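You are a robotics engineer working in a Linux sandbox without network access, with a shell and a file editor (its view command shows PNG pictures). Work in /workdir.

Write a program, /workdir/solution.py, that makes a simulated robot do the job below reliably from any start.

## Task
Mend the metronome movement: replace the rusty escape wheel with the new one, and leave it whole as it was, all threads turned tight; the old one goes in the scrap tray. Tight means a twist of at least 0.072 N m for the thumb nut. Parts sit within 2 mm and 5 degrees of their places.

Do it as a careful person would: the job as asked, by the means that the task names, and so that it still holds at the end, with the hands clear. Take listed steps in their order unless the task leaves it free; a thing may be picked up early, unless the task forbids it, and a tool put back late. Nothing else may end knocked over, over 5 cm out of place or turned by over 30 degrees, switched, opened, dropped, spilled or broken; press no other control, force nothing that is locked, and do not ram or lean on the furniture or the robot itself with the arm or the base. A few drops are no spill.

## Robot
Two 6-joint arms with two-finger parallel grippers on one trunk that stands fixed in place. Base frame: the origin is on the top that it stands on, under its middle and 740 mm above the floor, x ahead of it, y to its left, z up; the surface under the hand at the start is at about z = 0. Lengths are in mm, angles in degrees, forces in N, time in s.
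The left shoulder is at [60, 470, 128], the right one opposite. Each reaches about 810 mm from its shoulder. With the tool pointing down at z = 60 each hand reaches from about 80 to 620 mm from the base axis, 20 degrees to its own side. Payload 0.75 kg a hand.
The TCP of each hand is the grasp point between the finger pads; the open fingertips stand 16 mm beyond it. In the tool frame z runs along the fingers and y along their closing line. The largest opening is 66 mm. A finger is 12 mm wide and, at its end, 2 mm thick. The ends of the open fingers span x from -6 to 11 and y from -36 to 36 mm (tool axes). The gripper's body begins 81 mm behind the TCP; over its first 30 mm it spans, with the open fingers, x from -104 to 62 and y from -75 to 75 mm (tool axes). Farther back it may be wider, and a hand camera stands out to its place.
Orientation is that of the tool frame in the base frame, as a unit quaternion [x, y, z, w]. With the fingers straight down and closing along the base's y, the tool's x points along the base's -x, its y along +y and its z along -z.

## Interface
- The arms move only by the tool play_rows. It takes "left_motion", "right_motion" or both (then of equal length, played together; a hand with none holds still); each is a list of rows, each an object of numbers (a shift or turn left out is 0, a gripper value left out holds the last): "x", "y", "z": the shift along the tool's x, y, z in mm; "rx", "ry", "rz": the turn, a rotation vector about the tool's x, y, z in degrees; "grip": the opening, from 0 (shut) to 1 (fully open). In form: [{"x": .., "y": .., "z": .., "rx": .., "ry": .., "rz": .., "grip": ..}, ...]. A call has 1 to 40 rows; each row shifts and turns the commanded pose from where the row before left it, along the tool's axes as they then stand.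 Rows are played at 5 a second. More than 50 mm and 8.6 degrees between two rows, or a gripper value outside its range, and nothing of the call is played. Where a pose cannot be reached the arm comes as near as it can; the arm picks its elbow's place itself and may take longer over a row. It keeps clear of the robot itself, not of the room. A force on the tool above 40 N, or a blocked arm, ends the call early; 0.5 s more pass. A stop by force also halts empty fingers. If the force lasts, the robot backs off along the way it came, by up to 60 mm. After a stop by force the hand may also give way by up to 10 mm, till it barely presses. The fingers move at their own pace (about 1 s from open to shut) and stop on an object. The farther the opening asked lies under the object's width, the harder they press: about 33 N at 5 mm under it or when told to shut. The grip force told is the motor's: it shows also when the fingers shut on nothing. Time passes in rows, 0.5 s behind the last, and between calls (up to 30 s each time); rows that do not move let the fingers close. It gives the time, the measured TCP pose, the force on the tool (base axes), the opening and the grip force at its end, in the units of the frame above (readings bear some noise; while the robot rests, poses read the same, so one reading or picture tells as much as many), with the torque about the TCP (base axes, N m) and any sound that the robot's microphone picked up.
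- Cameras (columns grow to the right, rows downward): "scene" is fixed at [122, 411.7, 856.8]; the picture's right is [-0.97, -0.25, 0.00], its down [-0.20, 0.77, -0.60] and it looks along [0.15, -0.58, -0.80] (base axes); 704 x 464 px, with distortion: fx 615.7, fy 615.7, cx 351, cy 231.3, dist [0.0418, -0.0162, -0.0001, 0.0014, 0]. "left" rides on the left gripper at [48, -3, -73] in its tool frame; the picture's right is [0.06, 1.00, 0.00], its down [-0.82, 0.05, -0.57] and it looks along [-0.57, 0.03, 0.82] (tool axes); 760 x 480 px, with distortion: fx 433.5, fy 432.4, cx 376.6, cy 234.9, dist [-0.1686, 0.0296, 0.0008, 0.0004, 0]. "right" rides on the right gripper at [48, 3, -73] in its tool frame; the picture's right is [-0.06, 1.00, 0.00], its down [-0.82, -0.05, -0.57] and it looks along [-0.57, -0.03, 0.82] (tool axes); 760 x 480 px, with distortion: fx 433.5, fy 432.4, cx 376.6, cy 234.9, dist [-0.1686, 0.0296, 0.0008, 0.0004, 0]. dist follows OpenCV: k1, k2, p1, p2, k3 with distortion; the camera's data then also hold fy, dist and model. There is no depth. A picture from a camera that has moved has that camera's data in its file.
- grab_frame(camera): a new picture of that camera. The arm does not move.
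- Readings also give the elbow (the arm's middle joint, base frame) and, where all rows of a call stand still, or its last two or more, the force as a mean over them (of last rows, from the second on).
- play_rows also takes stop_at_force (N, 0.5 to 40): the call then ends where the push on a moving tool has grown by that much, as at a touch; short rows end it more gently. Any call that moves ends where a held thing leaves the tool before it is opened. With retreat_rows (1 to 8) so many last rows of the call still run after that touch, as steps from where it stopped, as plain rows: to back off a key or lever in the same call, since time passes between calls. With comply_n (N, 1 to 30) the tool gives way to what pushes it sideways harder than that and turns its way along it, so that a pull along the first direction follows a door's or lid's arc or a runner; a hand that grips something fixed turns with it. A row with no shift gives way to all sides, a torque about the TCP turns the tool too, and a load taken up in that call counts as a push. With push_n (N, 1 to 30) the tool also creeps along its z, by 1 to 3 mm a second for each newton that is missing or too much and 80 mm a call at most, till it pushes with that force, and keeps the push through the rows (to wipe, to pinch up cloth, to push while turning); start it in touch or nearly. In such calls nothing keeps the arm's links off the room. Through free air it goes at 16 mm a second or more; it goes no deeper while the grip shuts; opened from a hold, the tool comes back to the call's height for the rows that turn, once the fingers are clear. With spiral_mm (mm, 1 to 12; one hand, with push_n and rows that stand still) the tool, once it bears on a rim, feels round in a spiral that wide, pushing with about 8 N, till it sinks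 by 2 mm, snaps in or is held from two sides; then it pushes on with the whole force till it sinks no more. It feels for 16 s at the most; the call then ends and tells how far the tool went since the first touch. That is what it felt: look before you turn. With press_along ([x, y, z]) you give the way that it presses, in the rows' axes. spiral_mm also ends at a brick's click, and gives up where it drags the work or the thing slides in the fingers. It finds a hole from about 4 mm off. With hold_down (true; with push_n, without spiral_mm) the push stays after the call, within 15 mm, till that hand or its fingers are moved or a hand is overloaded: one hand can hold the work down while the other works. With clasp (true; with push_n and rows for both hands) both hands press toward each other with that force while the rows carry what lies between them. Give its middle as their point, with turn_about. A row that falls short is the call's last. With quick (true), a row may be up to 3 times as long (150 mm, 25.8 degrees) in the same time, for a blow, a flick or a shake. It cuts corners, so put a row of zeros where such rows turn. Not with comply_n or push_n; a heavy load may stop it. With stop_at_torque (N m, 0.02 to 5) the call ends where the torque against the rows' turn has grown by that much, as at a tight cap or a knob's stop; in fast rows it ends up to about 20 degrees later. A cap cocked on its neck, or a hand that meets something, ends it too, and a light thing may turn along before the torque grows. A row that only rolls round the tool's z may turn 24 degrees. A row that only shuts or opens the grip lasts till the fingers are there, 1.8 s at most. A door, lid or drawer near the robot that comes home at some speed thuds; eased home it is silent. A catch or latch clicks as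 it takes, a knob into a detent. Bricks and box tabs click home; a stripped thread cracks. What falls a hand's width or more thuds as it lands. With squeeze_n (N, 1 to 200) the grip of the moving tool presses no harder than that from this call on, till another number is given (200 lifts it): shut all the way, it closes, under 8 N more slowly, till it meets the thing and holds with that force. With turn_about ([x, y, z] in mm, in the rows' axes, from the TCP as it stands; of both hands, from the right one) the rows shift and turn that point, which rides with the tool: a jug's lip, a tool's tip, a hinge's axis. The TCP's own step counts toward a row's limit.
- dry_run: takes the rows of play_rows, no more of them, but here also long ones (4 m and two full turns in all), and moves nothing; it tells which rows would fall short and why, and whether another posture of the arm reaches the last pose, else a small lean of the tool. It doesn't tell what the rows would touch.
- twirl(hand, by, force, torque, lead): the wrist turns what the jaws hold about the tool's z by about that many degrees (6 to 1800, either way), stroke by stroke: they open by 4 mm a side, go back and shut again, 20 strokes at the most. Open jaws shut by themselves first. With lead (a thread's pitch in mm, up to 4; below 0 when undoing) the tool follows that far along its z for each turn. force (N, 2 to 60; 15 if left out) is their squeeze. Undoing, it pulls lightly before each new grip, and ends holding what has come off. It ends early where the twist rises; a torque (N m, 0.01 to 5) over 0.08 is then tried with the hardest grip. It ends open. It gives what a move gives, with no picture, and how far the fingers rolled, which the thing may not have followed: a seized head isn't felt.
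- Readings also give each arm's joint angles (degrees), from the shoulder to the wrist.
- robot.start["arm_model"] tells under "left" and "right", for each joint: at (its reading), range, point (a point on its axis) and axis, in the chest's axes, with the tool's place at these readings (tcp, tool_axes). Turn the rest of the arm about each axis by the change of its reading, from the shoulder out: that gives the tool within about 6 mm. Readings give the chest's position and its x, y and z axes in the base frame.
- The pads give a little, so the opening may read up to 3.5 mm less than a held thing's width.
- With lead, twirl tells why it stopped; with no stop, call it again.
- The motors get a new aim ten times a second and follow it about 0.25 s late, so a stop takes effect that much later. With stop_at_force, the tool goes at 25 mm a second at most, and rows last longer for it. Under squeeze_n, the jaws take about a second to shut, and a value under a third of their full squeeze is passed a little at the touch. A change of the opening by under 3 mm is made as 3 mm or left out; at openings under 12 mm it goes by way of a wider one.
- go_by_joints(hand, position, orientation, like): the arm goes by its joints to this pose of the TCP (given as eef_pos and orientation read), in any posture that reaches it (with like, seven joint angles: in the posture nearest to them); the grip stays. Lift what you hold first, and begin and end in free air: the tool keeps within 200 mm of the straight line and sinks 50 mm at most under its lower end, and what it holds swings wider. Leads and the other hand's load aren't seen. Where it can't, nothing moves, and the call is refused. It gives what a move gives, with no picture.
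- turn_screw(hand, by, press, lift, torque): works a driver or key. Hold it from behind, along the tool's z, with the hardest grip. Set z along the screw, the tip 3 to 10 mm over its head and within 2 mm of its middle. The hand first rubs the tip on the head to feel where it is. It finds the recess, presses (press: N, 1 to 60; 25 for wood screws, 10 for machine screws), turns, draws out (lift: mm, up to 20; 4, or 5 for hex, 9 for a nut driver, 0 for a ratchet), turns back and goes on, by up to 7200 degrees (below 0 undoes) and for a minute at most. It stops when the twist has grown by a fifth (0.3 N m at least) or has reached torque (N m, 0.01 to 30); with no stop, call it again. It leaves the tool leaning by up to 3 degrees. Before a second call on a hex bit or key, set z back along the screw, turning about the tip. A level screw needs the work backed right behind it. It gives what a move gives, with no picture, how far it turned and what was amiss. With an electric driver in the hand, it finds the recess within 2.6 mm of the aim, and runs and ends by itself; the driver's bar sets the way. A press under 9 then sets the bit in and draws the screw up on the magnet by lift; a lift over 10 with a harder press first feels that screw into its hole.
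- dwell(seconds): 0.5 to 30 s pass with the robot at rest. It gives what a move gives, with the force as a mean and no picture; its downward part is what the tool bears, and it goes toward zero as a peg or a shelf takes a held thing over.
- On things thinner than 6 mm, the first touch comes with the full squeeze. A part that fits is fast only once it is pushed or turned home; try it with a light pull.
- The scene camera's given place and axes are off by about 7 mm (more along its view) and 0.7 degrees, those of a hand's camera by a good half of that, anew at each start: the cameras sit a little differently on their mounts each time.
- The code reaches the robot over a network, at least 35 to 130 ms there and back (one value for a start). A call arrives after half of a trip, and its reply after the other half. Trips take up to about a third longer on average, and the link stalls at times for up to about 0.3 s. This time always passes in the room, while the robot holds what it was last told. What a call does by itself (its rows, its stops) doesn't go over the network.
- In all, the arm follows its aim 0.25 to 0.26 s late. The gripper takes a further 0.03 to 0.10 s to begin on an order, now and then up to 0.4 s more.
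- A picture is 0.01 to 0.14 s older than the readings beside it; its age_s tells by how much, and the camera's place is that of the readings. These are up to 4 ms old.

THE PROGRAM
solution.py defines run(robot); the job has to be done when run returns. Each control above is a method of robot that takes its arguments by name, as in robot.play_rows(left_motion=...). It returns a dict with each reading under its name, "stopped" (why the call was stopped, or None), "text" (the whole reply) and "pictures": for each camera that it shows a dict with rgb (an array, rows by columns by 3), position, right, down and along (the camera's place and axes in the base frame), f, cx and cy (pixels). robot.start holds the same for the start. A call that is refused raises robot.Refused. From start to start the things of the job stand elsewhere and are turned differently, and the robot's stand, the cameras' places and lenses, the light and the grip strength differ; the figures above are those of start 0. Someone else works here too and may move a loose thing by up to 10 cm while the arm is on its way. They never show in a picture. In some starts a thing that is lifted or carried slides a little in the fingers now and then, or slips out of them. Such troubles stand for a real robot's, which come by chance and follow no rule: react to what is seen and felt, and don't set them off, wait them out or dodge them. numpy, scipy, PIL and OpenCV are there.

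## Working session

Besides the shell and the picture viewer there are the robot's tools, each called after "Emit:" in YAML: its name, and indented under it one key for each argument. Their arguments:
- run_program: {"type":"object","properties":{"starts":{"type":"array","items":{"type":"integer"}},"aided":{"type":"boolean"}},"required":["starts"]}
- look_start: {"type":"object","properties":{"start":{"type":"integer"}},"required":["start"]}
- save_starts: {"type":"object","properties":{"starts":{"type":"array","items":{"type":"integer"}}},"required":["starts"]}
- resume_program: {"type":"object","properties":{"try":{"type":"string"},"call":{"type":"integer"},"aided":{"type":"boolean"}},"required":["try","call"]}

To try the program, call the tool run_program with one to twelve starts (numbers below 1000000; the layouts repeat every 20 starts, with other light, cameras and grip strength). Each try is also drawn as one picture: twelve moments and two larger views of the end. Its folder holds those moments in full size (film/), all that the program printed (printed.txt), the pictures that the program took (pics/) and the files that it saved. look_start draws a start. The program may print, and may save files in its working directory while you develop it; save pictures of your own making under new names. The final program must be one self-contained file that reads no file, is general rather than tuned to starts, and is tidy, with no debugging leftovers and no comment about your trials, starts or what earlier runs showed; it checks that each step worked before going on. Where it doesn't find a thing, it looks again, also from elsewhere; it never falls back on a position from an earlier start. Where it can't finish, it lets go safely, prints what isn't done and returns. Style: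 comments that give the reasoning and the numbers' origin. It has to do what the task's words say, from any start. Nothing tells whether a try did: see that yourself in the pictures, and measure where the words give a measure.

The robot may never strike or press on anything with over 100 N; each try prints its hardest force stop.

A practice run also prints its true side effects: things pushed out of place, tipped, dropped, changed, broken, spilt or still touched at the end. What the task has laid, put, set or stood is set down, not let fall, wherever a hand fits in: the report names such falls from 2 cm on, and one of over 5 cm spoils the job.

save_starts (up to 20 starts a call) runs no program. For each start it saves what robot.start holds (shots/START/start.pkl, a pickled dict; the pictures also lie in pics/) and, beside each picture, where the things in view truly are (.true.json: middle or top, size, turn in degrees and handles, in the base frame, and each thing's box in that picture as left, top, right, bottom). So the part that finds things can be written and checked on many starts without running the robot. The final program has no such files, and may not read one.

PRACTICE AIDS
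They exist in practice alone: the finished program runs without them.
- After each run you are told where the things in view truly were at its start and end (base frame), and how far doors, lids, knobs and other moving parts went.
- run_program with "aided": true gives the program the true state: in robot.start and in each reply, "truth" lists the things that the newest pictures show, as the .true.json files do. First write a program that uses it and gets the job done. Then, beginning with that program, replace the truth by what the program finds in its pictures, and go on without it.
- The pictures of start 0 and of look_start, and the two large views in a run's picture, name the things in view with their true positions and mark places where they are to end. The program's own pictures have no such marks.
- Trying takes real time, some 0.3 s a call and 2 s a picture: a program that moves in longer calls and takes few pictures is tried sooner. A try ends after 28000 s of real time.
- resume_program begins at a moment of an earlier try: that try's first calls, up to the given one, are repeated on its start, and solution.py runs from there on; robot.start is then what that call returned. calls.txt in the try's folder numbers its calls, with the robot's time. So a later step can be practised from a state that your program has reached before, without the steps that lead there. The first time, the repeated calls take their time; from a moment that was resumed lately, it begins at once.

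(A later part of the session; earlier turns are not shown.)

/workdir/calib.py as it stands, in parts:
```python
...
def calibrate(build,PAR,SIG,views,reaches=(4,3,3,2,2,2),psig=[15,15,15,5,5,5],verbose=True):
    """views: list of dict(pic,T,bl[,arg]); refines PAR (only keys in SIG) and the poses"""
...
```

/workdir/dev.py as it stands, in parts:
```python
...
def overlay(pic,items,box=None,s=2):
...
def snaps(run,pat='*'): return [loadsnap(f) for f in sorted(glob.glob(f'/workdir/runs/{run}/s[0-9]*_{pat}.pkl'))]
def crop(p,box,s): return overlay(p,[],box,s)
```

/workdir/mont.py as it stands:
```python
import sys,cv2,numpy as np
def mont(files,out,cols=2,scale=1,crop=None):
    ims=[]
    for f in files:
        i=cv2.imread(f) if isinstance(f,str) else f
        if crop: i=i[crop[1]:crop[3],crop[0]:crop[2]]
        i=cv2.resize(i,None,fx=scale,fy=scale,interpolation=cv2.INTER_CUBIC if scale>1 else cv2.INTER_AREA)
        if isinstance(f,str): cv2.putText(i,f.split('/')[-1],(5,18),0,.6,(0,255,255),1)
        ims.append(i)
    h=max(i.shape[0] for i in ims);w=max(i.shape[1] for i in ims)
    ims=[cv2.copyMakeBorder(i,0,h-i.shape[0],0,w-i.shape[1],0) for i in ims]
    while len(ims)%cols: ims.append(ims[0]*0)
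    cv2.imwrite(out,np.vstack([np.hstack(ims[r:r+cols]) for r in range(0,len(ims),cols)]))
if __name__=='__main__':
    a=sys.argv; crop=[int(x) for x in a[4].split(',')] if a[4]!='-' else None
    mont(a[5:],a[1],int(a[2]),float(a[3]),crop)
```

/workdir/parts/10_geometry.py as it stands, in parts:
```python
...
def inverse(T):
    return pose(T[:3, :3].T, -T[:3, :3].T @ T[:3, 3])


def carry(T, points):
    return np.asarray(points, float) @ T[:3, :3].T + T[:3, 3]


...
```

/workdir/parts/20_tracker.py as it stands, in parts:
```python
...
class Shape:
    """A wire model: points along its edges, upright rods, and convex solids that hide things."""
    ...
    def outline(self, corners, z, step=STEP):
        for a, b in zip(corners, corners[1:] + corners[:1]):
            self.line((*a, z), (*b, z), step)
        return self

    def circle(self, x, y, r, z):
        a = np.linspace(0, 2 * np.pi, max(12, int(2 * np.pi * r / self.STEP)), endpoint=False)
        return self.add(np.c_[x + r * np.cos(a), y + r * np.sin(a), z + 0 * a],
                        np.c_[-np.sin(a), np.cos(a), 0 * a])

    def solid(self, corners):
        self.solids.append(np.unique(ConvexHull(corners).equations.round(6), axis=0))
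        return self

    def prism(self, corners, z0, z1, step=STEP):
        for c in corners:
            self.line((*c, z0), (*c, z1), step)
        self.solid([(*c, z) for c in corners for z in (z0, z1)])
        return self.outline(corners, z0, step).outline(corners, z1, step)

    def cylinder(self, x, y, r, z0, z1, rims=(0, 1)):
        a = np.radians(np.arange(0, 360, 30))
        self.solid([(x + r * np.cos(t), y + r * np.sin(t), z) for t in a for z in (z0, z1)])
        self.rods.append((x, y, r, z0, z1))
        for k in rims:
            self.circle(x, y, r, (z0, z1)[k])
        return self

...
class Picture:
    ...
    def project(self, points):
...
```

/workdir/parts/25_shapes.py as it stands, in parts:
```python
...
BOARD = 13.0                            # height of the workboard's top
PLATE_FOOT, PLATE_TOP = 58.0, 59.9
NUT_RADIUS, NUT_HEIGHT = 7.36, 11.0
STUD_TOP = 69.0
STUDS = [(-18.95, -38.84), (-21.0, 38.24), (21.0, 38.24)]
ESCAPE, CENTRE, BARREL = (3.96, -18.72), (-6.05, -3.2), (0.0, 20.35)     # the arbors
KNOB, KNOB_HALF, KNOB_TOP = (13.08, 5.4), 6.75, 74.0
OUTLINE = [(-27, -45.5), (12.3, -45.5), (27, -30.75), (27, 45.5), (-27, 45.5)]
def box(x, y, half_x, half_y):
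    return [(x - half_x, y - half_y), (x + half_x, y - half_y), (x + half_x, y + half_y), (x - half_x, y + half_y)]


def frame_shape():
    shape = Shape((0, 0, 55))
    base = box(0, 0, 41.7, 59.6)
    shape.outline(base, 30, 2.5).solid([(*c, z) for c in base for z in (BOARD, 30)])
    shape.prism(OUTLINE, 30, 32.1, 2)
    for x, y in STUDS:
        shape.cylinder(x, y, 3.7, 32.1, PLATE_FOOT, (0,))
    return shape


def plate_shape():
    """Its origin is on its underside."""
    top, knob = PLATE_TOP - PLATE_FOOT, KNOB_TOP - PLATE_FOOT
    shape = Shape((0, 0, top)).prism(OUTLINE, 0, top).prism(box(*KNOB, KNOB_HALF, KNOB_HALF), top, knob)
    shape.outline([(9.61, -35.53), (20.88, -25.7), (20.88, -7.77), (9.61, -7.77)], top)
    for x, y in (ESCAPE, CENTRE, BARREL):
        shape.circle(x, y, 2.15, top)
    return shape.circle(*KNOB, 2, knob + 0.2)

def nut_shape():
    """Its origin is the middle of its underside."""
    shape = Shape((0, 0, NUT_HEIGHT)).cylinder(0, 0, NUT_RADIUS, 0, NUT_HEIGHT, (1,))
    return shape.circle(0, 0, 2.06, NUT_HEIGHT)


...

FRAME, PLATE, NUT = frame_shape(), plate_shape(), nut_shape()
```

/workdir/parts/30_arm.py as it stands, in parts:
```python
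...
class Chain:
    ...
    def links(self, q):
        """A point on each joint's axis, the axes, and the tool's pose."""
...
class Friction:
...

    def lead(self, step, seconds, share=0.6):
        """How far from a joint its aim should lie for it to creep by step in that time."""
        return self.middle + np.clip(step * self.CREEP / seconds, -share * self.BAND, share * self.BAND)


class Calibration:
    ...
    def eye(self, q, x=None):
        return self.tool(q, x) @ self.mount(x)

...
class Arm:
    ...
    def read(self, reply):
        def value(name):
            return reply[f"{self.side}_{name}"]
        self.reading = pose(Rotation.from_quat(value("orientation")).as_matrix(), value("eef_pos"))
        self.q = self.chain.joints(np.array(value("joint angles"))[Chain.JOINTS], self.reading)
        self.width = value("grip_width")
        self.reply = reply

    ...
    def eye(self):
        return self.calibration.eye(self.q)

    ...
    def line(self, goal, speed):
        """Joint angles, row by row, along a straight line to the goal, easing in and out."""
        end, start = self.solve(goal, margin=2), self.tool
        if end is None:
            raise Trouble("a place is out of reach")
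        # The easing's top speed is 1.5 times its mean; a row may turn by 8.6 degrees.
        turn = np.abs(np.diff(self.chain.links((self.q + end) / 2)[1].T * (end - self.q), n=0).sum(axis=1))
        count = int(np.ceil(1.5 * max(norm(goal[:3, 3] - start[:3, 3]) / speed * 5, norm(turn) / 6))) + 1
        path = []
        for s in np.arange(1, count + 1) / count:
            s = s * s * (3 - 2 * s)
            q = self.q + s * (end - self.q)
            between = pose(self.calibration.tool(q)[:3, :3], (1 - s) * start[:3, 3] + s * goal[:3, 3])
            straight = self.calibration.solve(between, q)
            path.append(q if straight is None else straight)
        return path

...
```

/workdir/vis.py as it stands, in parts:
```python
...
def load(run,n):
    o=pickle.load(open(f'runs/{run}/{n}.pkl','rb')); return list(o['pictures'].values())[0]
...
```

```bash
cd /workdir && cat > /tmp/v.py <<'E'
from dev import *
P=snaps('017_start3','in')
print(len(P))
mont([p.rgb[...,::-1].copy() for p in P[:6]],'/tmp/a.png',2,1)
E
PYTHONPATH=. python /tmp/v.py; ls runs/017_start3
```

```text
calls.txt
film
film.png
log.txt
pics
printed.txt
s01_m.pkl
s02_m.pkl
s03_m.pkl
s04_m.pkl
s05_m.pkl
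s06_m.pkl
s07_nut.pkl
s08_nutdown.pkl
s09_nutparked.pkl
s10_m.pkl
s11_nut.pkl
s12_nutdown.pkl
s13_nutparked.pkl
s14_m.pkl
s15_nut.pkl
s16_nutdown.pkl
s17_nutparked.pkl
s18_m.pkl
s19_plate.pkl
s20_plate.pkl
s21_plate.pkl
s22_plate.pkl
s23_plate.pkl
s24_platedown.pkl
s25_plateparked.pkl
s26_in.pkl
s27_in.pkl
s28_in.pkl
s29_in.pkl
s30_in.pkl
s31_in.pkl
s32_in.pkl
solution.pyTraceback (most recent call last):
  File "/tmp/v.py", line 1, in <module>
    from dev import *
  File "/workdir/dev.py", line 2, in <module>
    for f in sorted(glob.glob('/workdir/parts/[0-8]*.py')): exec(compile(open(f).read(),f,'exec'))
                                                            ~~~~^^^^^^^^^^^^^^^^^^^^^^^^^^^^^^^^^^
  File "/workdir/parts/10_geometry.py", line 1, in <module>
    import cv2
ModuleNotFoundError: No module named 'cv2'
```

View /tmp/a.png

```text
The path /tmp/a.png does not exist. Please provide a valid path.
```

```bash
cd /workdir && echo $PYTHONPATH; cp /tmp/v.py v.py; python v.py
```

```text
7
```

View /tmp/a.png

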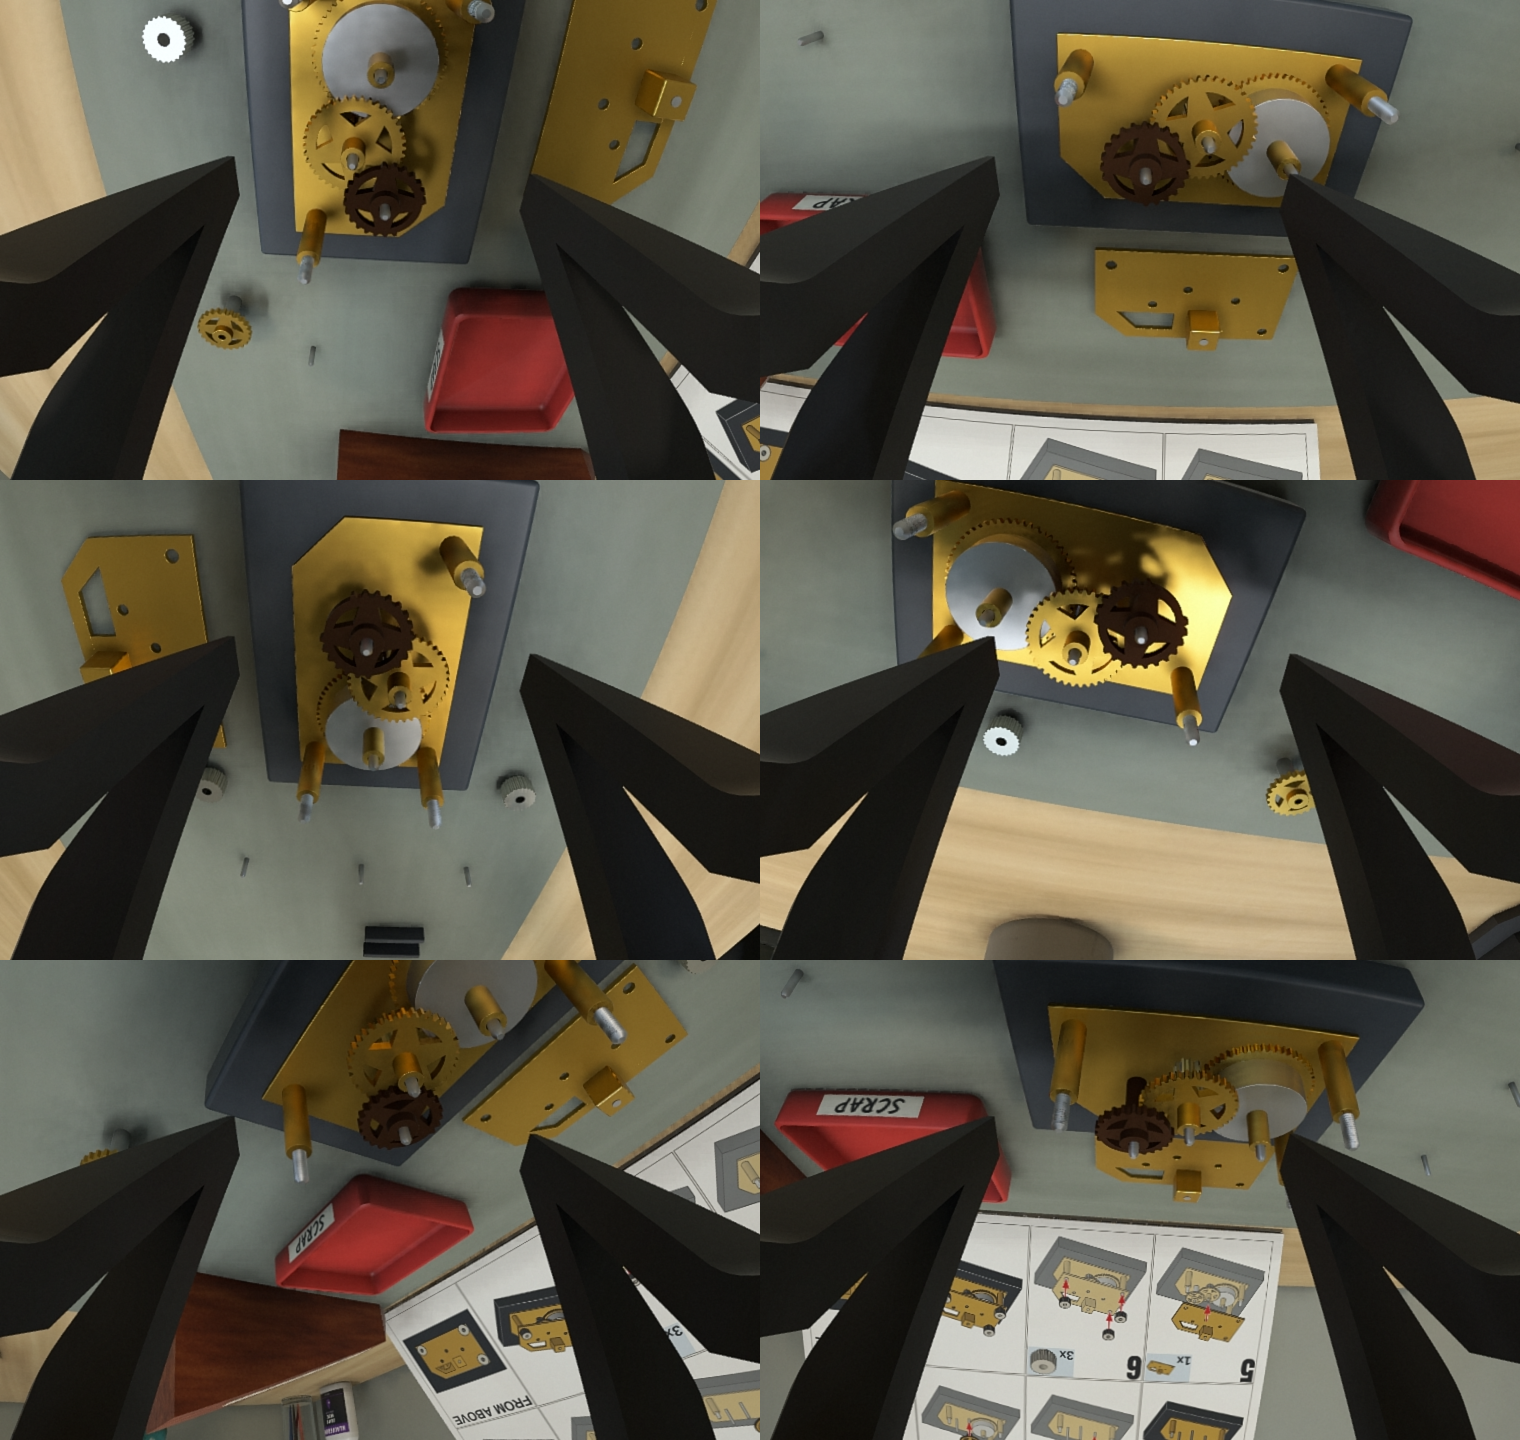

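```bash
cd /workdir && cat > v.py <<'E'
from dev import *
P=snaps('017_start3','in')
ims=[]
for p in P:
    c=p.project(carry(inverse(p.eye),[[*ESCAPE,50]]))[0]
    ims.append(crop(p,(c[0]-75,c[1]-65,c[0]+75,c[1]+65),3.4))
    print(p.eye[:3,3])
p=P[0]; ims.append(crop(p,(160,270,310,400),3.4))
p=P[3]; ims.append(crop(p,(450,250,600,380),3.4))
mont(ims,'/tmp/a.png',3,1)
E
python v.py; cat shots/3/pics/000_scene.true.json | python -c "
import json,sys
for t in json.load(sys.stdin): print(t)" | cut -c1-300; cat runs/017_start3/printed.txt | head
```

```text
[ -3.48  48.1  165.67]
[-50.02 -24.41 160.83]
[  4.78 -68.51 157.65]
[ 48.84  -6.42 158.82]
[-68.77  43.93 136.6 ]
[-112.57  -23.87  125.59]
[ -3.21  95.13 127.65]
time_s
things
```

View /tmp/a.png

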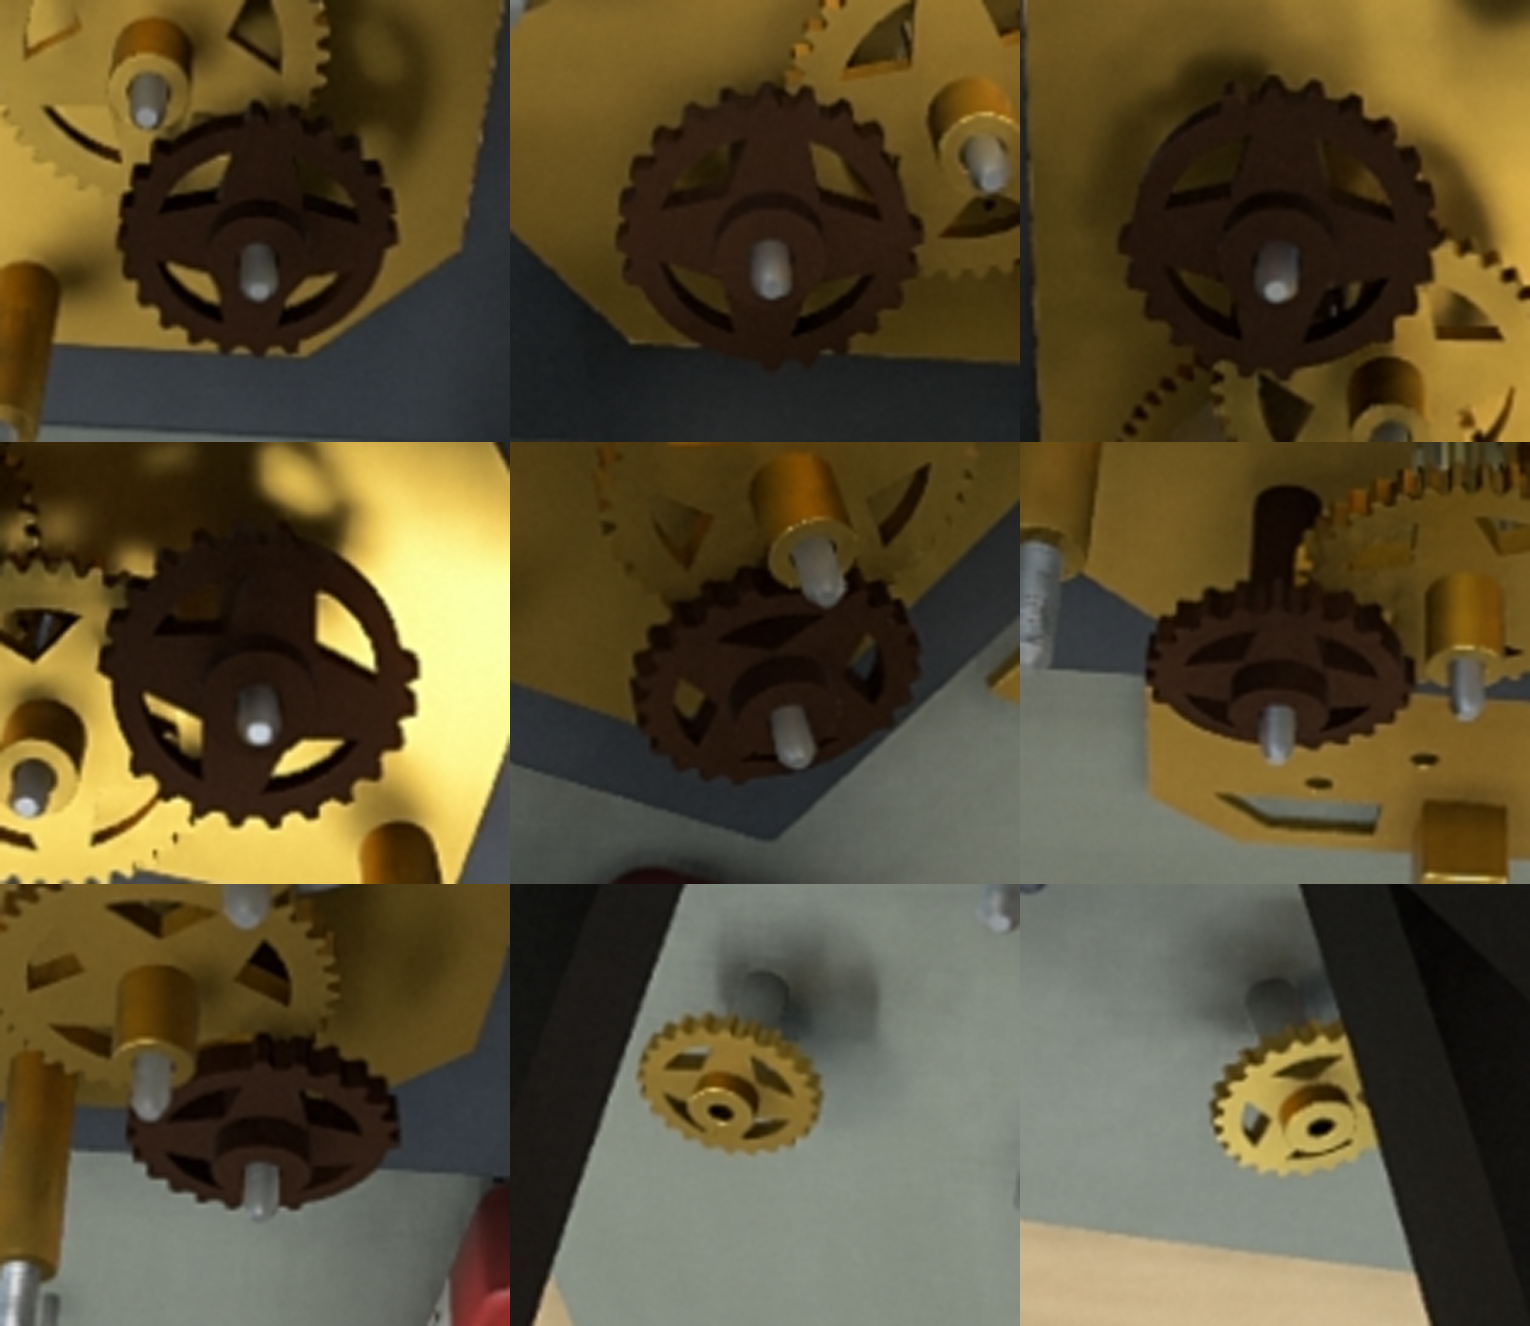

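```bash
cd /workdir && cat calib.py; python - <<'E'
import json
for t in json.load(open('shots/3/pics/000_scene.true.json'))['things']: print(t)
E
cat vis.py | head -30
```

```text
from dev import *
from scipy.spatial import cKDTree
def calibrate(build,PAR,SIG,views,reaches=(4,3,3,2,2,2),psig=[15,15,15,5,5,5],verbose=True):
    """views: list of dict(pic,T,bl[,arg]); refines PAR (only keys in SIG) and the poses"""
    P=dict(PAR); names=list(SIG); n=len(names)
    for reach in reaches:
        H=np.diag([1/SIG[k]**2 for k in names]); g=H@np.array([PAR[k]-P[k] for k in names]); cache={}; shares=[]
        for v in views:
            a=v.get('arg',())
            if a not in cache: cache[a]=(build(P,*a),[build({**P,k:P[k]+1e-4},*a) for k in names])
            S,Sd=cache[a]; pic=v['pic']
            f=pic.refine(S,v['T'],psig,v['bl'],(reach,reach),prior=v.get('prior')); v['T']=T=f.T; v['share']=f.share; shares.append(f.share)
            pts,px,nr=pic.visible(S,T,v['bl']); eye=inverse(T)[:3,3]
            allp=S.edges(eye)[0]; idx=cKDTree(allp).query(pts)[1]
            gap,st=pic.nearest_edges(px,nr,reach); w=st/(1+(gap/(.45*reach))**2)**2/1.5**2
            Jp=[]
            for s in Sd:
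                e=s.edges(eye)[0]
                Jp.append(np.sum((pic.project(carry(T,e[idx]))-px)*nr,1)/1e-4 if len(e)==len(allp) else 0*gap)
            Jp=np.array(Jp).T; Jt=pic.slopes(S,T,pts,px,nr)
            A=Jt.T@(Jt*w[:,None])+np.diag(1/np.array(psig,float)**2); B=Jt.T@(Jp*w[:,None])
            gt=Jt.T@(w*gap)
            if v.get('prior') is not None: gt=gt-offset(inverse(v['prior'])@T,S.pivot)/np.array(psig,float)**2
            H+=Jp.T@(Jp*w[:,None])-B.T@np.linalg.solve(A,B); g+=Jp.T@(w*gap)-B.T@np.linalg.solve(A,gt)
        d=np.linalg.solve(H,g)
        for k,x in zip(names,d): P[k]+=x
        if verbose: print('share %.3f step %.2f'%(np.mean(shares),abs(d).max()))
    return {k:round(float(v),2) for k,v in P.items()}
{'name': 'spring barrel', 'centre': [300.0, 40.0, 45.0], 'size': [38.0, 36.0, 24.0], 'yaw': -90.0, 'tilt': 0, 'foot_top_z': [33.0, 57.0], 'box': [260, 353, 291, 371]}
{'name': 'centre wheel', 'centre': [294.0, 17.0, 45.0], 'size': [28.0, 27.0, 24.0], 'yaw': -90.0, 'tilt': 0, 'foot_top_z': [33.0, 57.0], 'box': [287, 346, 303, 360]}
{'name': 'new wheel', 'centre': [237.0, -83.0, 25.0], 'size': [23.0, 22.0, 24.0], 'yaw': -103.0, 'tilt': 0, 'foot_top_z': [13.0, 37.0], 'box': [362, 342, 380, 360]}
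{'name': 'front plate', 'centre': [300.0, 20.0, 66.0], 'size': [91.0, 54.0, 16.0], 'yaw': -90.0, 'tilt': 0, 'foot_top_z': [58.0, 75.0], 'box': [247, 325, 324, 358]}
{'name': 'thumb nut', 'centre': [279.0, 58.0, 66.0], 'size': [15.0, 15.0, 11.0], 'yaw': -90.0, 'tilt': 0, 'foot_top_z': [60.0, 71.0], 'box': [271, 342, 283, 355]}
{'name': 'thumb nut', 'centre': [321.0, 58.0, 66.0], 'size': [15.0, 15.0, 11.0], 'yaw': -90.0, 'tilt': 0, 'foot_top_z': [60.0, 71.0], 'box': [248, 334, 260, 346]}
{'name': 'thumb nut', 'centre': [281.0, -19.0, 66.0], 'size': [15.0, 15.0, 11.0], 'yaw': -90.0, 'tilt': 0, 'foot_top_z': [60.0, 71.0], 'box': [311, 324, 322, 335]}
{'name': 'rusty escape wheel', 'centre': [304.0, 1.0, 45.0], 'size': [23.0, 22.0, 24.0], 'yaw': -90.0, 'tilt': 0, 'foot_top_z': [33.0, 57.0]}
{'name': 'scrap tray', 'top': [380.0, -115.0, 17.0], 'size': [94.0, 74.0], 'yaw': -90.0}
{'name': 'metronome case', 'centre': [388.0, -242.0, 58.0], 'size': [195.0, 90.0, 90.0], 'yaw': 0.0, 'tilt': 0, 'foot_top_z': [13.0, 103.0], 'box': [314, 260, 419, 325]}
{'name': 'scrap tray', 'centre': [380.0, -115.0, 23.0], 'size': [100.0, 80.0, 20.0], 'yaw': -90.0, 'tilt': 0, 'foot_top_z': [13.0, 33.0], 'box': [272, 302, 349, 335]}
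{'name': 'movement frame', 'centre': [300.0, 20.0, 41.0], 'size': [120.0, 84.0, 56.0], 'yaw': -90.0, 'tilt': 0, 'foot_top_z': [13.0, 69.0], 'box': [232, 333, 339, 399]}
{'name': 'metronome workboard', 'centre': [335.0, 20.0, 13.0], 'size': [640.0, 300.0, 25.0], 'yaw': -90.0, 'tilt': 0, 'foot_top_z': [0.0, 25.0], 'box': [49, 294, 478, 467]}
{'name': 'metronome leaflet', 'centre': [611.0, -73.0, 133.0], 'size': [420.0, 193.0, 265.0], 'yaw': -91.0, 'tilt': 0, 'foot_top_z': [0.0, 265.0], 'box': [57, 147, 315, 366]}
import numpy as np,cv2,pickle
from kin import *
def load(run,n):
    o=pickle.load(open(f'runs/{run}/{n}.pkl','rb')); return list(o['pictures'].values())[0]
def zoom(img,box,s,grid=True):
    x0,y0,x1,y1=box; z=cv2.resize(img[y0:y1,x0:x1],None,fx=s,fy=s,interpolation=cv2.INTER_CUBIC)
    if grid:
        for x in range((x0//20+1)*20,x1,20): cv2.putText(z,str(x),(int((x-x0+.5)*s)-12,20),0,.4,(0,255,255),1); cv2.line(z,(int((x-x0+.5)*s),0),(int((x-x0+.5)*s),8),(0,255,255))
        for y in range((y0//20+1)*20,y1,20): cv2.putText(z,str(y),(10,int((y-y0+.5)*s)+4),0,.4,(0,255,255),1); cv2.line(z,(0,int((y-y0+.5)*s)),(8,int((y-y0+.5)*s)),(0,255,255))
    return z
```

```bash
cd /workdir && cat > v.py <<'E'
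from calib import *
P=snaps('017_start3','in')
PAR=dict(sr=2.0,sz=67.5,st=69,str_=1.0,pr=1.5,pz=61,pt=62.5,ptr=.8,hr=4,ht=57,hb=54.5,br=1.6,R=10.8,d0=52,d1=54.5,tr=3,chr=3.5,cd=49,cR=13.3,bR=15,bz=47,bhr=3.2,ptop=58,pil=3.7,
 ex=ESCAPE[0],ey=ESCAPE[1],cx=CENTRE[0],cy=CENTRE[1],bx=BARREL[0],by=BARREL[1],wr=8.6)
def build(p):
    S=Shape((0,0,55)); base=box(0,0,41.7,59.6)
    S.outline(base,30,2.5).solid([(*c,z) for c in base for z in (BOARD,30)]); S.prism(OUTLINE,30,32.1,2)
    for x,y in STUDS:
        S.cylinder(x,y,p['pil'],32.1,p['ptop']); S.cylinder(x,y,p['sr'],58,p['sz'],()); S.circle(x,y,p['str_'],p['st'])
    E=(p['ex'],p['ey']); C=(p['cx'],p['cy']); B=(p['bx'],p['by'])
    for c in (E,C,B): S.cylinder(*c,p['pr'],57,p['pz'],()); S.circle(*c,p['ptr'],p['pt'])
    S.cylinder(*E,p['hr'],p['hb'],p['ht']); S.cylinder(*E,p['R'],p['d0'],p['d1']); S.cylinder(*E,p['tr'],33,52,(0,))
    S.cylinder(*C,p['chr'],p['cd'],p['ht']); S.cylinder(*C,p['cR'],p['cd']-2,p['cd'],(1,))
    S.cylinder(*B,p['bR'],36,p['bz'],(1,)); S.cylinder(*B,p['bhr'],p['bz'],p['ht'])
    return S
V=[dict(pic=p,T=inverse(p.eye),bl=p.bl) for p in P]
if len(sys.argv)>1:
    SIG={k:.5 for k in PAR if k not in('sz','pz','wr')}; SIG.update(bz=2,cd=2,bR=1.5,pt=1.5,d0=1,d1=1,hb=1)
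    PAR=calibrate(build,PAR,SIG,V,psig=[1,1,1,.5,.5,.5]); print(PAR)
ims=[]
for v in V[:6]:
    p=v['pic'];c=p.project(carry(v['T'],[[0,-8,50]]))[0]
    ims.append(overlay(p,[(build(PAR),v['T'],p.bl)],(c[0]-125,c[1]-105,c[0]+125,c[1]+105),3))
mont(ims[:2]+ims[4:6],'/tmp/a.png',2,1)
E
python v.py 1
```

```text
share 0.553 step 0.59
share 0.631 step 0.43
share 0.680 step 0.51
share 0.728 step 0.41
share 0.742 step 0.19
share 0.751 step 0.14
{'sr': 1.99, 'sz': 67.5, 'st': 68.3, 'str_': 0.98, 'pr': 1.53, 'pz': 61.0, 'pt': 61.71, 'ptr': 0.86, 'hr': 4.44, 'ht': 56.84, 'hb': 53.8, 'br': 1.6, 'R': 11.52, 'd0': 53.27, 'd1': 53.61, 'tr': 3.36, 'chr': 3.4, 'cd': 49.24, 'cR': 14.07, 'bR': 16.0, 'bz': 45.14, 'bhr': 3.31, 'ptop': 57.74, 'pil': 3.67, 'ex': 4.01, 'ey': -18.84, 'cx': -6.0, 'cy': -3.3, 'bx': 0.01, 'by': 20.23, 'wr': 8.6}
```

View /tmp/a.png

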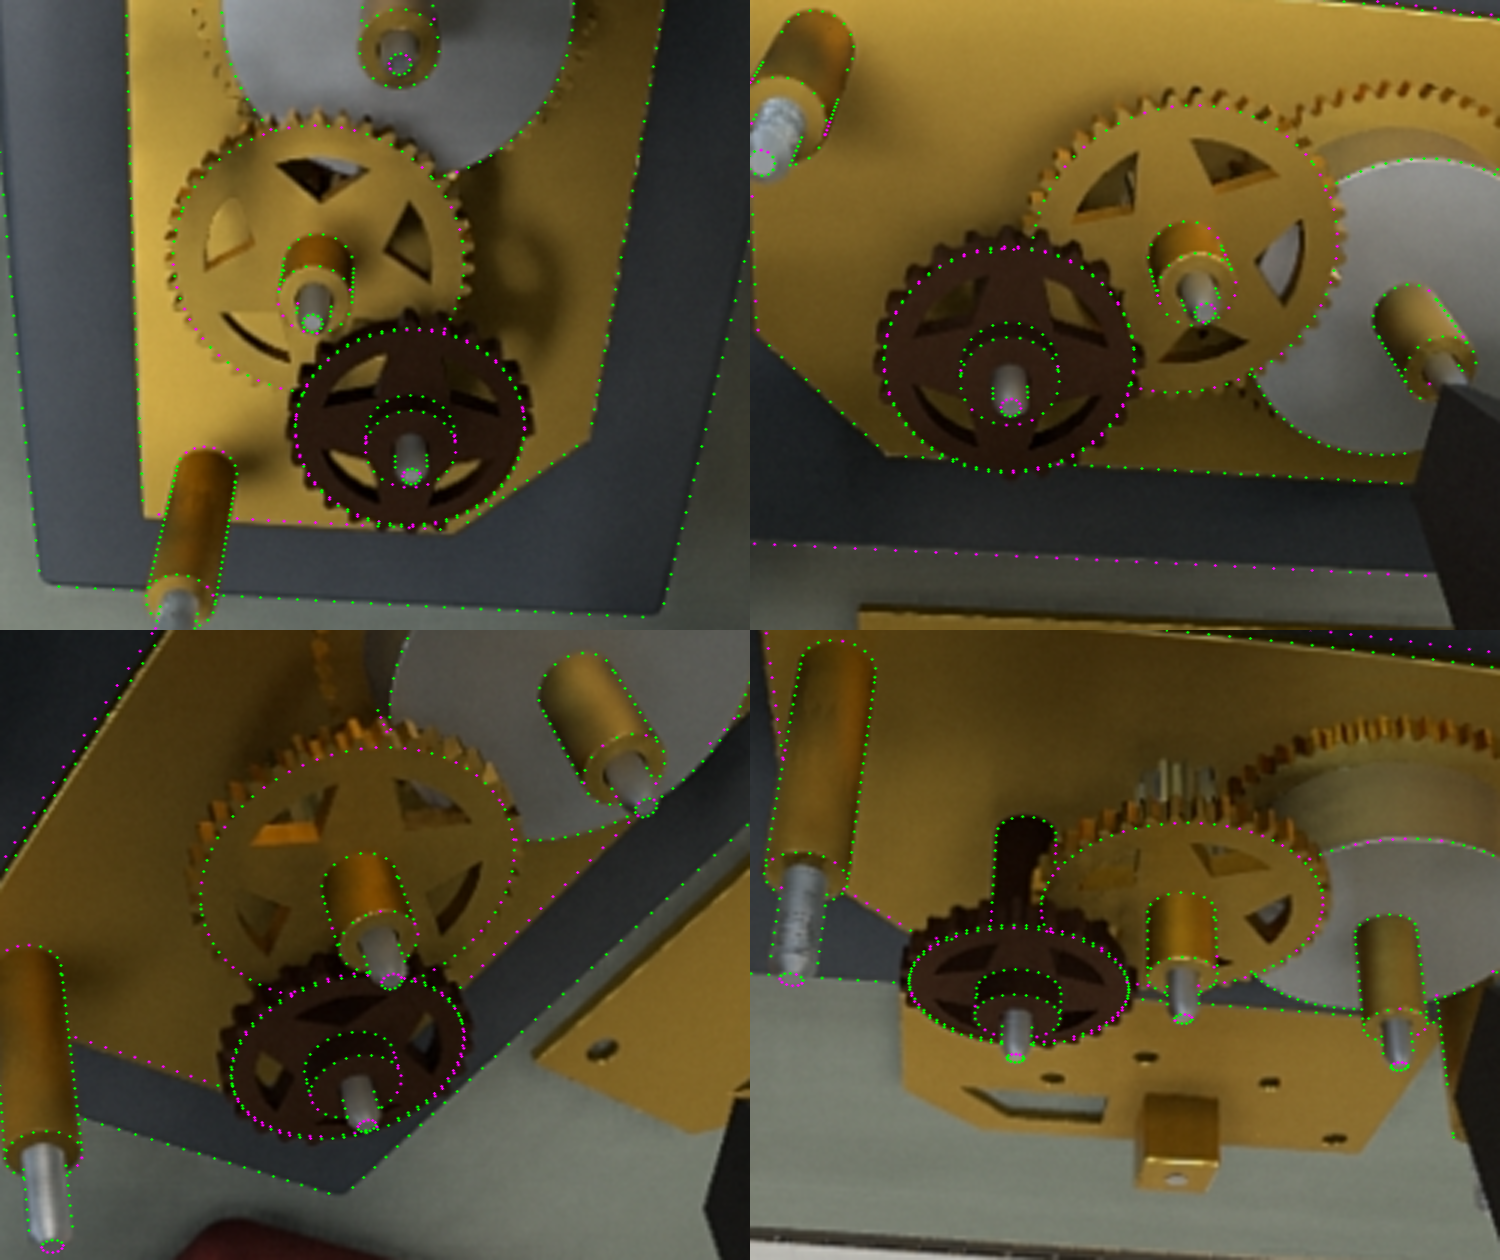

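```bash
cd /workdir && cat > v.py <<'E'
from dev import *
P=snaps('017_start3','nut*')[:6]+snaps('017_start3','plate*')[1::2]
ims=[crop(p,(220,60,560,330),1.5) for p in P]
mont(ims,'/tmp/a.png',3,1)
E
python v.py
```

```text
(no output)
```

View /tmp/a.png

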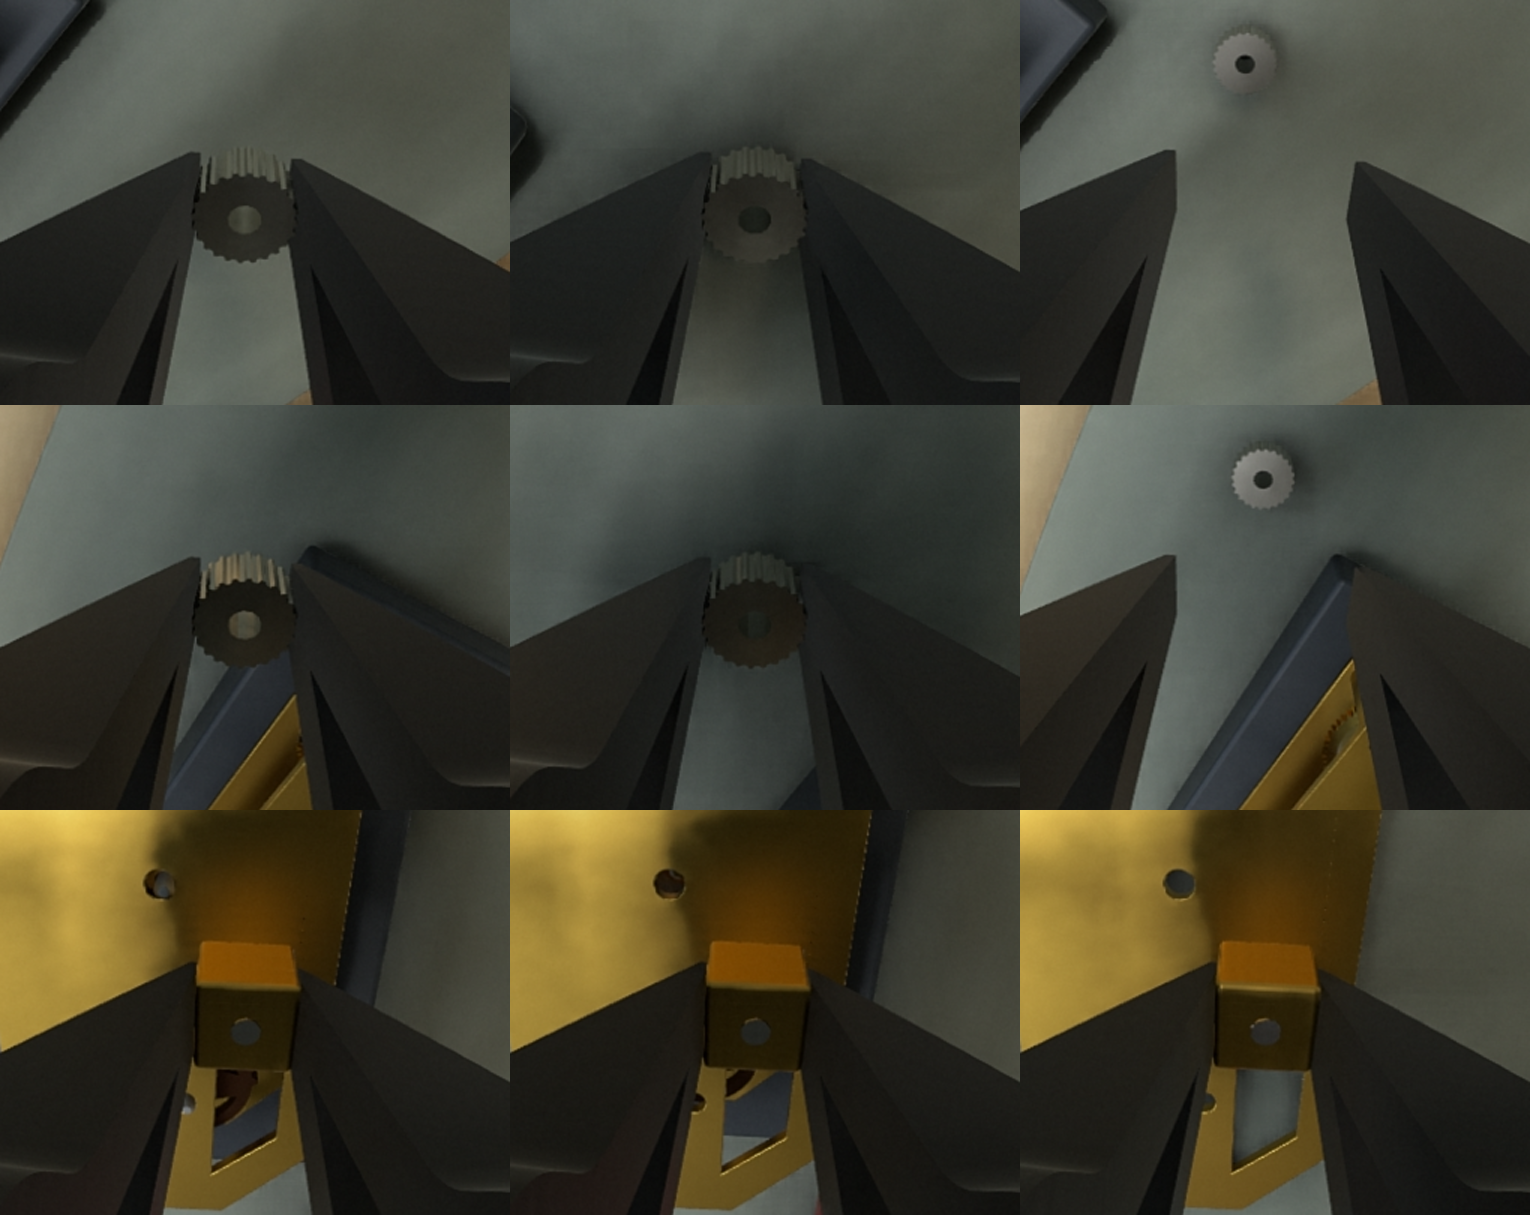

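```bash
cd /workdir
python - <<'E'
import re
s=open('parts/25_shapes.py').read()
s=s.replace('''STUD_TOP = 69.0
''','''STUD_TOP, PIN_TOP = 69.0, 62.0          # of the nuts' studs, and of the pins that the wheels turn on
WHEEL_FOOT, WHEEL_HEIGHT, WHEEL_RADIUS = 33.0, 24.0, 11.5
''')
s=s.replace('''    for x, y in STUDS:
        shape.cylinder(x, y, 3.7, 32.1, PLATE_FOOT, (0,))
    return shape
''','''    for x, y in STUDS:
        shape.cylinder(x, y, 3.7, 32.1, PLATE_FOOT - 0.2).cylinder(x, y, 2, PLATE_FOOT, STUD_TOP - 1.5, ())
    for x, y in (ESCAPE, CENTRE, BARREL):
        shape.cylinder(x, y, 1.5, WHEEL_FOOT, PIN_TOP - 1.2, ())
    shape.cylinder(*CENTRE, 14.1, 46.5, 49.2, (1,)).cylinder(*CENTRE, 3.4, 49.2, 56.9)
    return shape.cylinder(*BARREL, 16, 33, 45.1, (1,)).cylinder(*BARREL, 3.3, 45.1, 56.9)


def wheel_shape():
    """Its origin is the middle of its tube's foot."""
    shape = Shape((0, 0, 21)).cylinder(0, 0, 3.3, 0, 18, (0,)).cylinder(0, 0, WHEEL_RADIUS, 18, 20.8, (1,))
    return shape.cylinder(0, 0, 4.4, 20.8, WHEEL_HEIGHT - 0.1).circle(0, 0, 1.8, WHEEL_HEIGHT - 0.1)
''')
s=s.replace("FRAME, PLATE, NUT = frame_shape(), plate_shape(), nut_shape()","FRAME, PLATE, NUT, WHEEL = frame_shape(), plate_shape(), nut_shape(), wheel_shape()")
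s=s.replace("(3.96, -18.72), (-6.05, -3.2), (0.0, 20.35)","(4.0, -18.78), (-6.03, -3.25), (0.0, 20.3)")
open('parts/25_shapes.py','w').write(s)
s=open('parts/30_arm.py').read()
s=s.replace("""        turn = np.abs(np.diff(self.chain.links((self.q + end) / 2)[1].T * (end - self.q), n=0).sum(axis=1))
""","""        turn = (end - self.q) @ self.chain.links((self.q + end) / 2)[1]
""")
s=s.replace('''
    def lead(self, step, seconds, share=0.6):
        """How far from a joint its aim should lie for it to creep by step in that time."""
        return self.middle + np.clip(step * self.CREEP / seconds, -share * self.BAND, share * self.BAND)
''','')
open('parts/30_arm.py','w').write(s)
E
tail -5 runs/017_start3/calls.txt; grep -n "plate" runs/017_start3/log.txt | cut -c1-260; grep -n "sight in" runs/017_start3/log.txt | cut -c1-200
cat > solution.py <<'E'
import os
def run(robot):
    print(os.getcwd(), list(robot.start.keys()), list(robot.start['pictures']))
    try: print(os.listdir('/workdir/runs')[:3])
    except Exception as e: print(e)
    print(os.listdir('.'))
E
```

```text
295 583.8 s grab_frame
296 588.1 s play_rows
297 588.1 s grab_frame
298 594.2 s play_rows
299 594.2 s grab_frame
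412:plate tool [13.07  1.49 79.91 -0.15 -0.08  1.01] yaw -91.168 w 13.3 gf 30.6 F [2.9, -4.7, 2.2] T [0.3, 0.03, 0.04] cmd-q [-0.04  0.09  0.01 -0.03  0.11  0.03]
415:plate up tool [12.39  2.3  80.37  0.04  0.09  1.01] yaw -91.17 w 13.3 gf 31.4 F [-0.5, 0.1, -4.8] T [-0.25, -0.24, -0.04] cmd-q [-0.04 -0.06 -0.23 -0.02  0.26  0.07]
418:plate up tool [12.45  2.19 84.37  0.15  0.2   1.01] yaw -91.139 w 13.3 gf 30.9 F [1.9, -3.1, -4.0] T [-0.24, -0.25, -0.04] cmd-q [-0.03 -0.17 -0.05 -0.04  0.09  0.07]
421:plate up tool [12.85  2.52 89.82  0.19  0.31  1.01] yaw -90.844 w 13.3 gf 30.5 F [6.8, -13.8, 2.0] T [0.29, 0.02, -0.03] cmd-q [ 0.04 -0.23 -0.05 -0.1   0.06 -0.07]
424:plate up tool [ 13.2    2.84 106.04   0.38  -0.05   1.01] yaw -91.224 w 13.3 gf 30.5 F [1.6, -4.9, -2.1] T [0.03, -0.06, -0.05] cmd-q [-0.04 -0.19 -0.1   0.2   0.07  0.09]
432:sight in share 0.899 255 sg [1.  1.  1.  0.5 0.5 0.5] innov [-0.09  0.24 -0.22  0.17  0.02 -0.09]
435:sight in share 0.743 356 sg [1.  1.  1.  0.5 0.5 0.5] innov [-0.07  0.24 -0.3   0.09  0.07  0.14]
438:sight in share 0.873 435 sg [1.  1.  1.  0.5 0.5 0.5] innov [-0.15  0.3  -0.23  0.02 -0.06 -0.02]
442:sight in share 0.769 379 sg [1.  1.  1.  0.5 0.5 0.5] innov [-0.35  0.15 -0.28 -0.03  0.1   0.05]
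445:sight in share 0.733 289 sg [1.  1.  1.  0.5 0.5 0.5] innov [ 0.18  0.38 -0.21  0.34  0.45  0.43]
448:sight in share 0.614 426 sg [1.  1.  1.  0.5 0.5 0.5] innov [-0.67  0.3  -0.87  0.07  0.33  0.27]
451:sight in share 0.814 247 sg [1.  1.  1.  0.5 0.5 0.5] innov [ 0.41 -0.18 -0.01  0.05 -0.34 -0.  ]
```

Emit:
resume_program:
  try: "017_start3"
  call: 299
  aided: true

```text
start 3: the program ran to its end; ended at 594 s after 0 calls; force stops 0; side effects: none; picture: runs/018_start3/film.png
truly, at the start (base frame, mm): spring barrel middle [300.0, 40.0, 45.0], turned -90.0 degrees; centre wheel middle [294.0, 17.0, 45.0], turned -90.0 degrees; new wheel middle [237.0, -83.0, 25.0], turned -103.0 degrees; front plate middle [300.0, 20.0, 66.0], turned -90.0 degrees; thumb nut middle [279.0, 58.0, 66.0], turned -90.0 degrees; thumb nut middle [321.0, 58.0, 66.0], turned -90.0 degrees; thumb nut middle [281.0, -19.0, 66.0], turned -90.0 degrees; rusty escape wheel middle [304.0, 1.0, 45.0], turned -90.0 degrees; scrap tray top [380.0, -115.0, 17.0], turned -90.0 degrees; metronome case middle [388.0, -242.0, 58.0], turned 0.0 degrees; scrap tray middle [380.0, -115.0, 23.0], turned -90.0 degrees; movement frame middle [300.0, 20.0, 41.0], turned -90.0 degrees; metronome workboard middle [335.0, 20.0, 13.0], turned -90.0 degrees; metronome leaflet middle [611.0, -73.0, 133.0], turned -91.0 degrees
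truly, at the end (base frame, mm): spring barrel middle [300.0, 40.0, 45.0], turned -90.0 degrees; centre wheel middle [294.0, 17.0, 45.0], turned -90.0 degrees; new wheel middle [237.0, -83.0, 25.0], turned -103.0 degrees; front plate middle [390.0, 30.0, 21.0], turned -90.0 degrees; thumb nut middle [230.0, 91.0, 19.0], turned 93.0 degrees; thumb nut middle [372.0, 95.0, 19.0], turned 65.0 degrees; thumb nut middle [230.0, 41.0, 19.0], turned 91.0 degrees; rusty escape wheel middle [304.0, 1.0, 45.0], turned -90.0 degrees; scrap tray top [380.0, -115.0, 17.0], turned -90.0 degrees; movement frame middle [300.0, 20.0, 41.0], turned -90.0 degrees; metronome workboard middle [335.0, 20.0, 13.0], turned -90.0 degrees; scrap tray middle [380.0, -115.0, 23.0], turned -90.0 degrees; metronome case middle [388.0, -242.0, 58.0], turned 0.0 degrees; metronome leaflet middle [611.0, -73.0, 133.0], turned -91.0 degrees; teal t-shirt middle [308.0, -631.0, 32.0], its own corners (two of the hem, then the upper outer ends) [[229.0, -635.0, 1.0], [301.0, -627.0, 1.0], [358.0, -729.0, 1.0], [253.0, -554.0, 1.0]], the middle of its top edge [392.0, -653.0, 5.0], 20% lying open
/workdir/runs/018_start3 ['stopped', 'text', 't', 'left_eef_pos', 'left_orientation', 'left_contact_force', 'left_ft_torque', 'left_grip_width', 'left_grip_force', 'left_joint angles', 'left_elbow', 'right_eef_pos', 'right_orientation', 'right_contact_force', 'right_ft_torque', 'right_grip_width', 'right_grip_force', 'right_joint angles', 'right_elbow', 'chest position', 'chest axes', 'taken', 'truth', 'pictures', 'arm_model'] ['left']
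['008_start8', '014_start3', '011_start3']
['.link', 'solution.py', 'printed.txt', 'pics']
```

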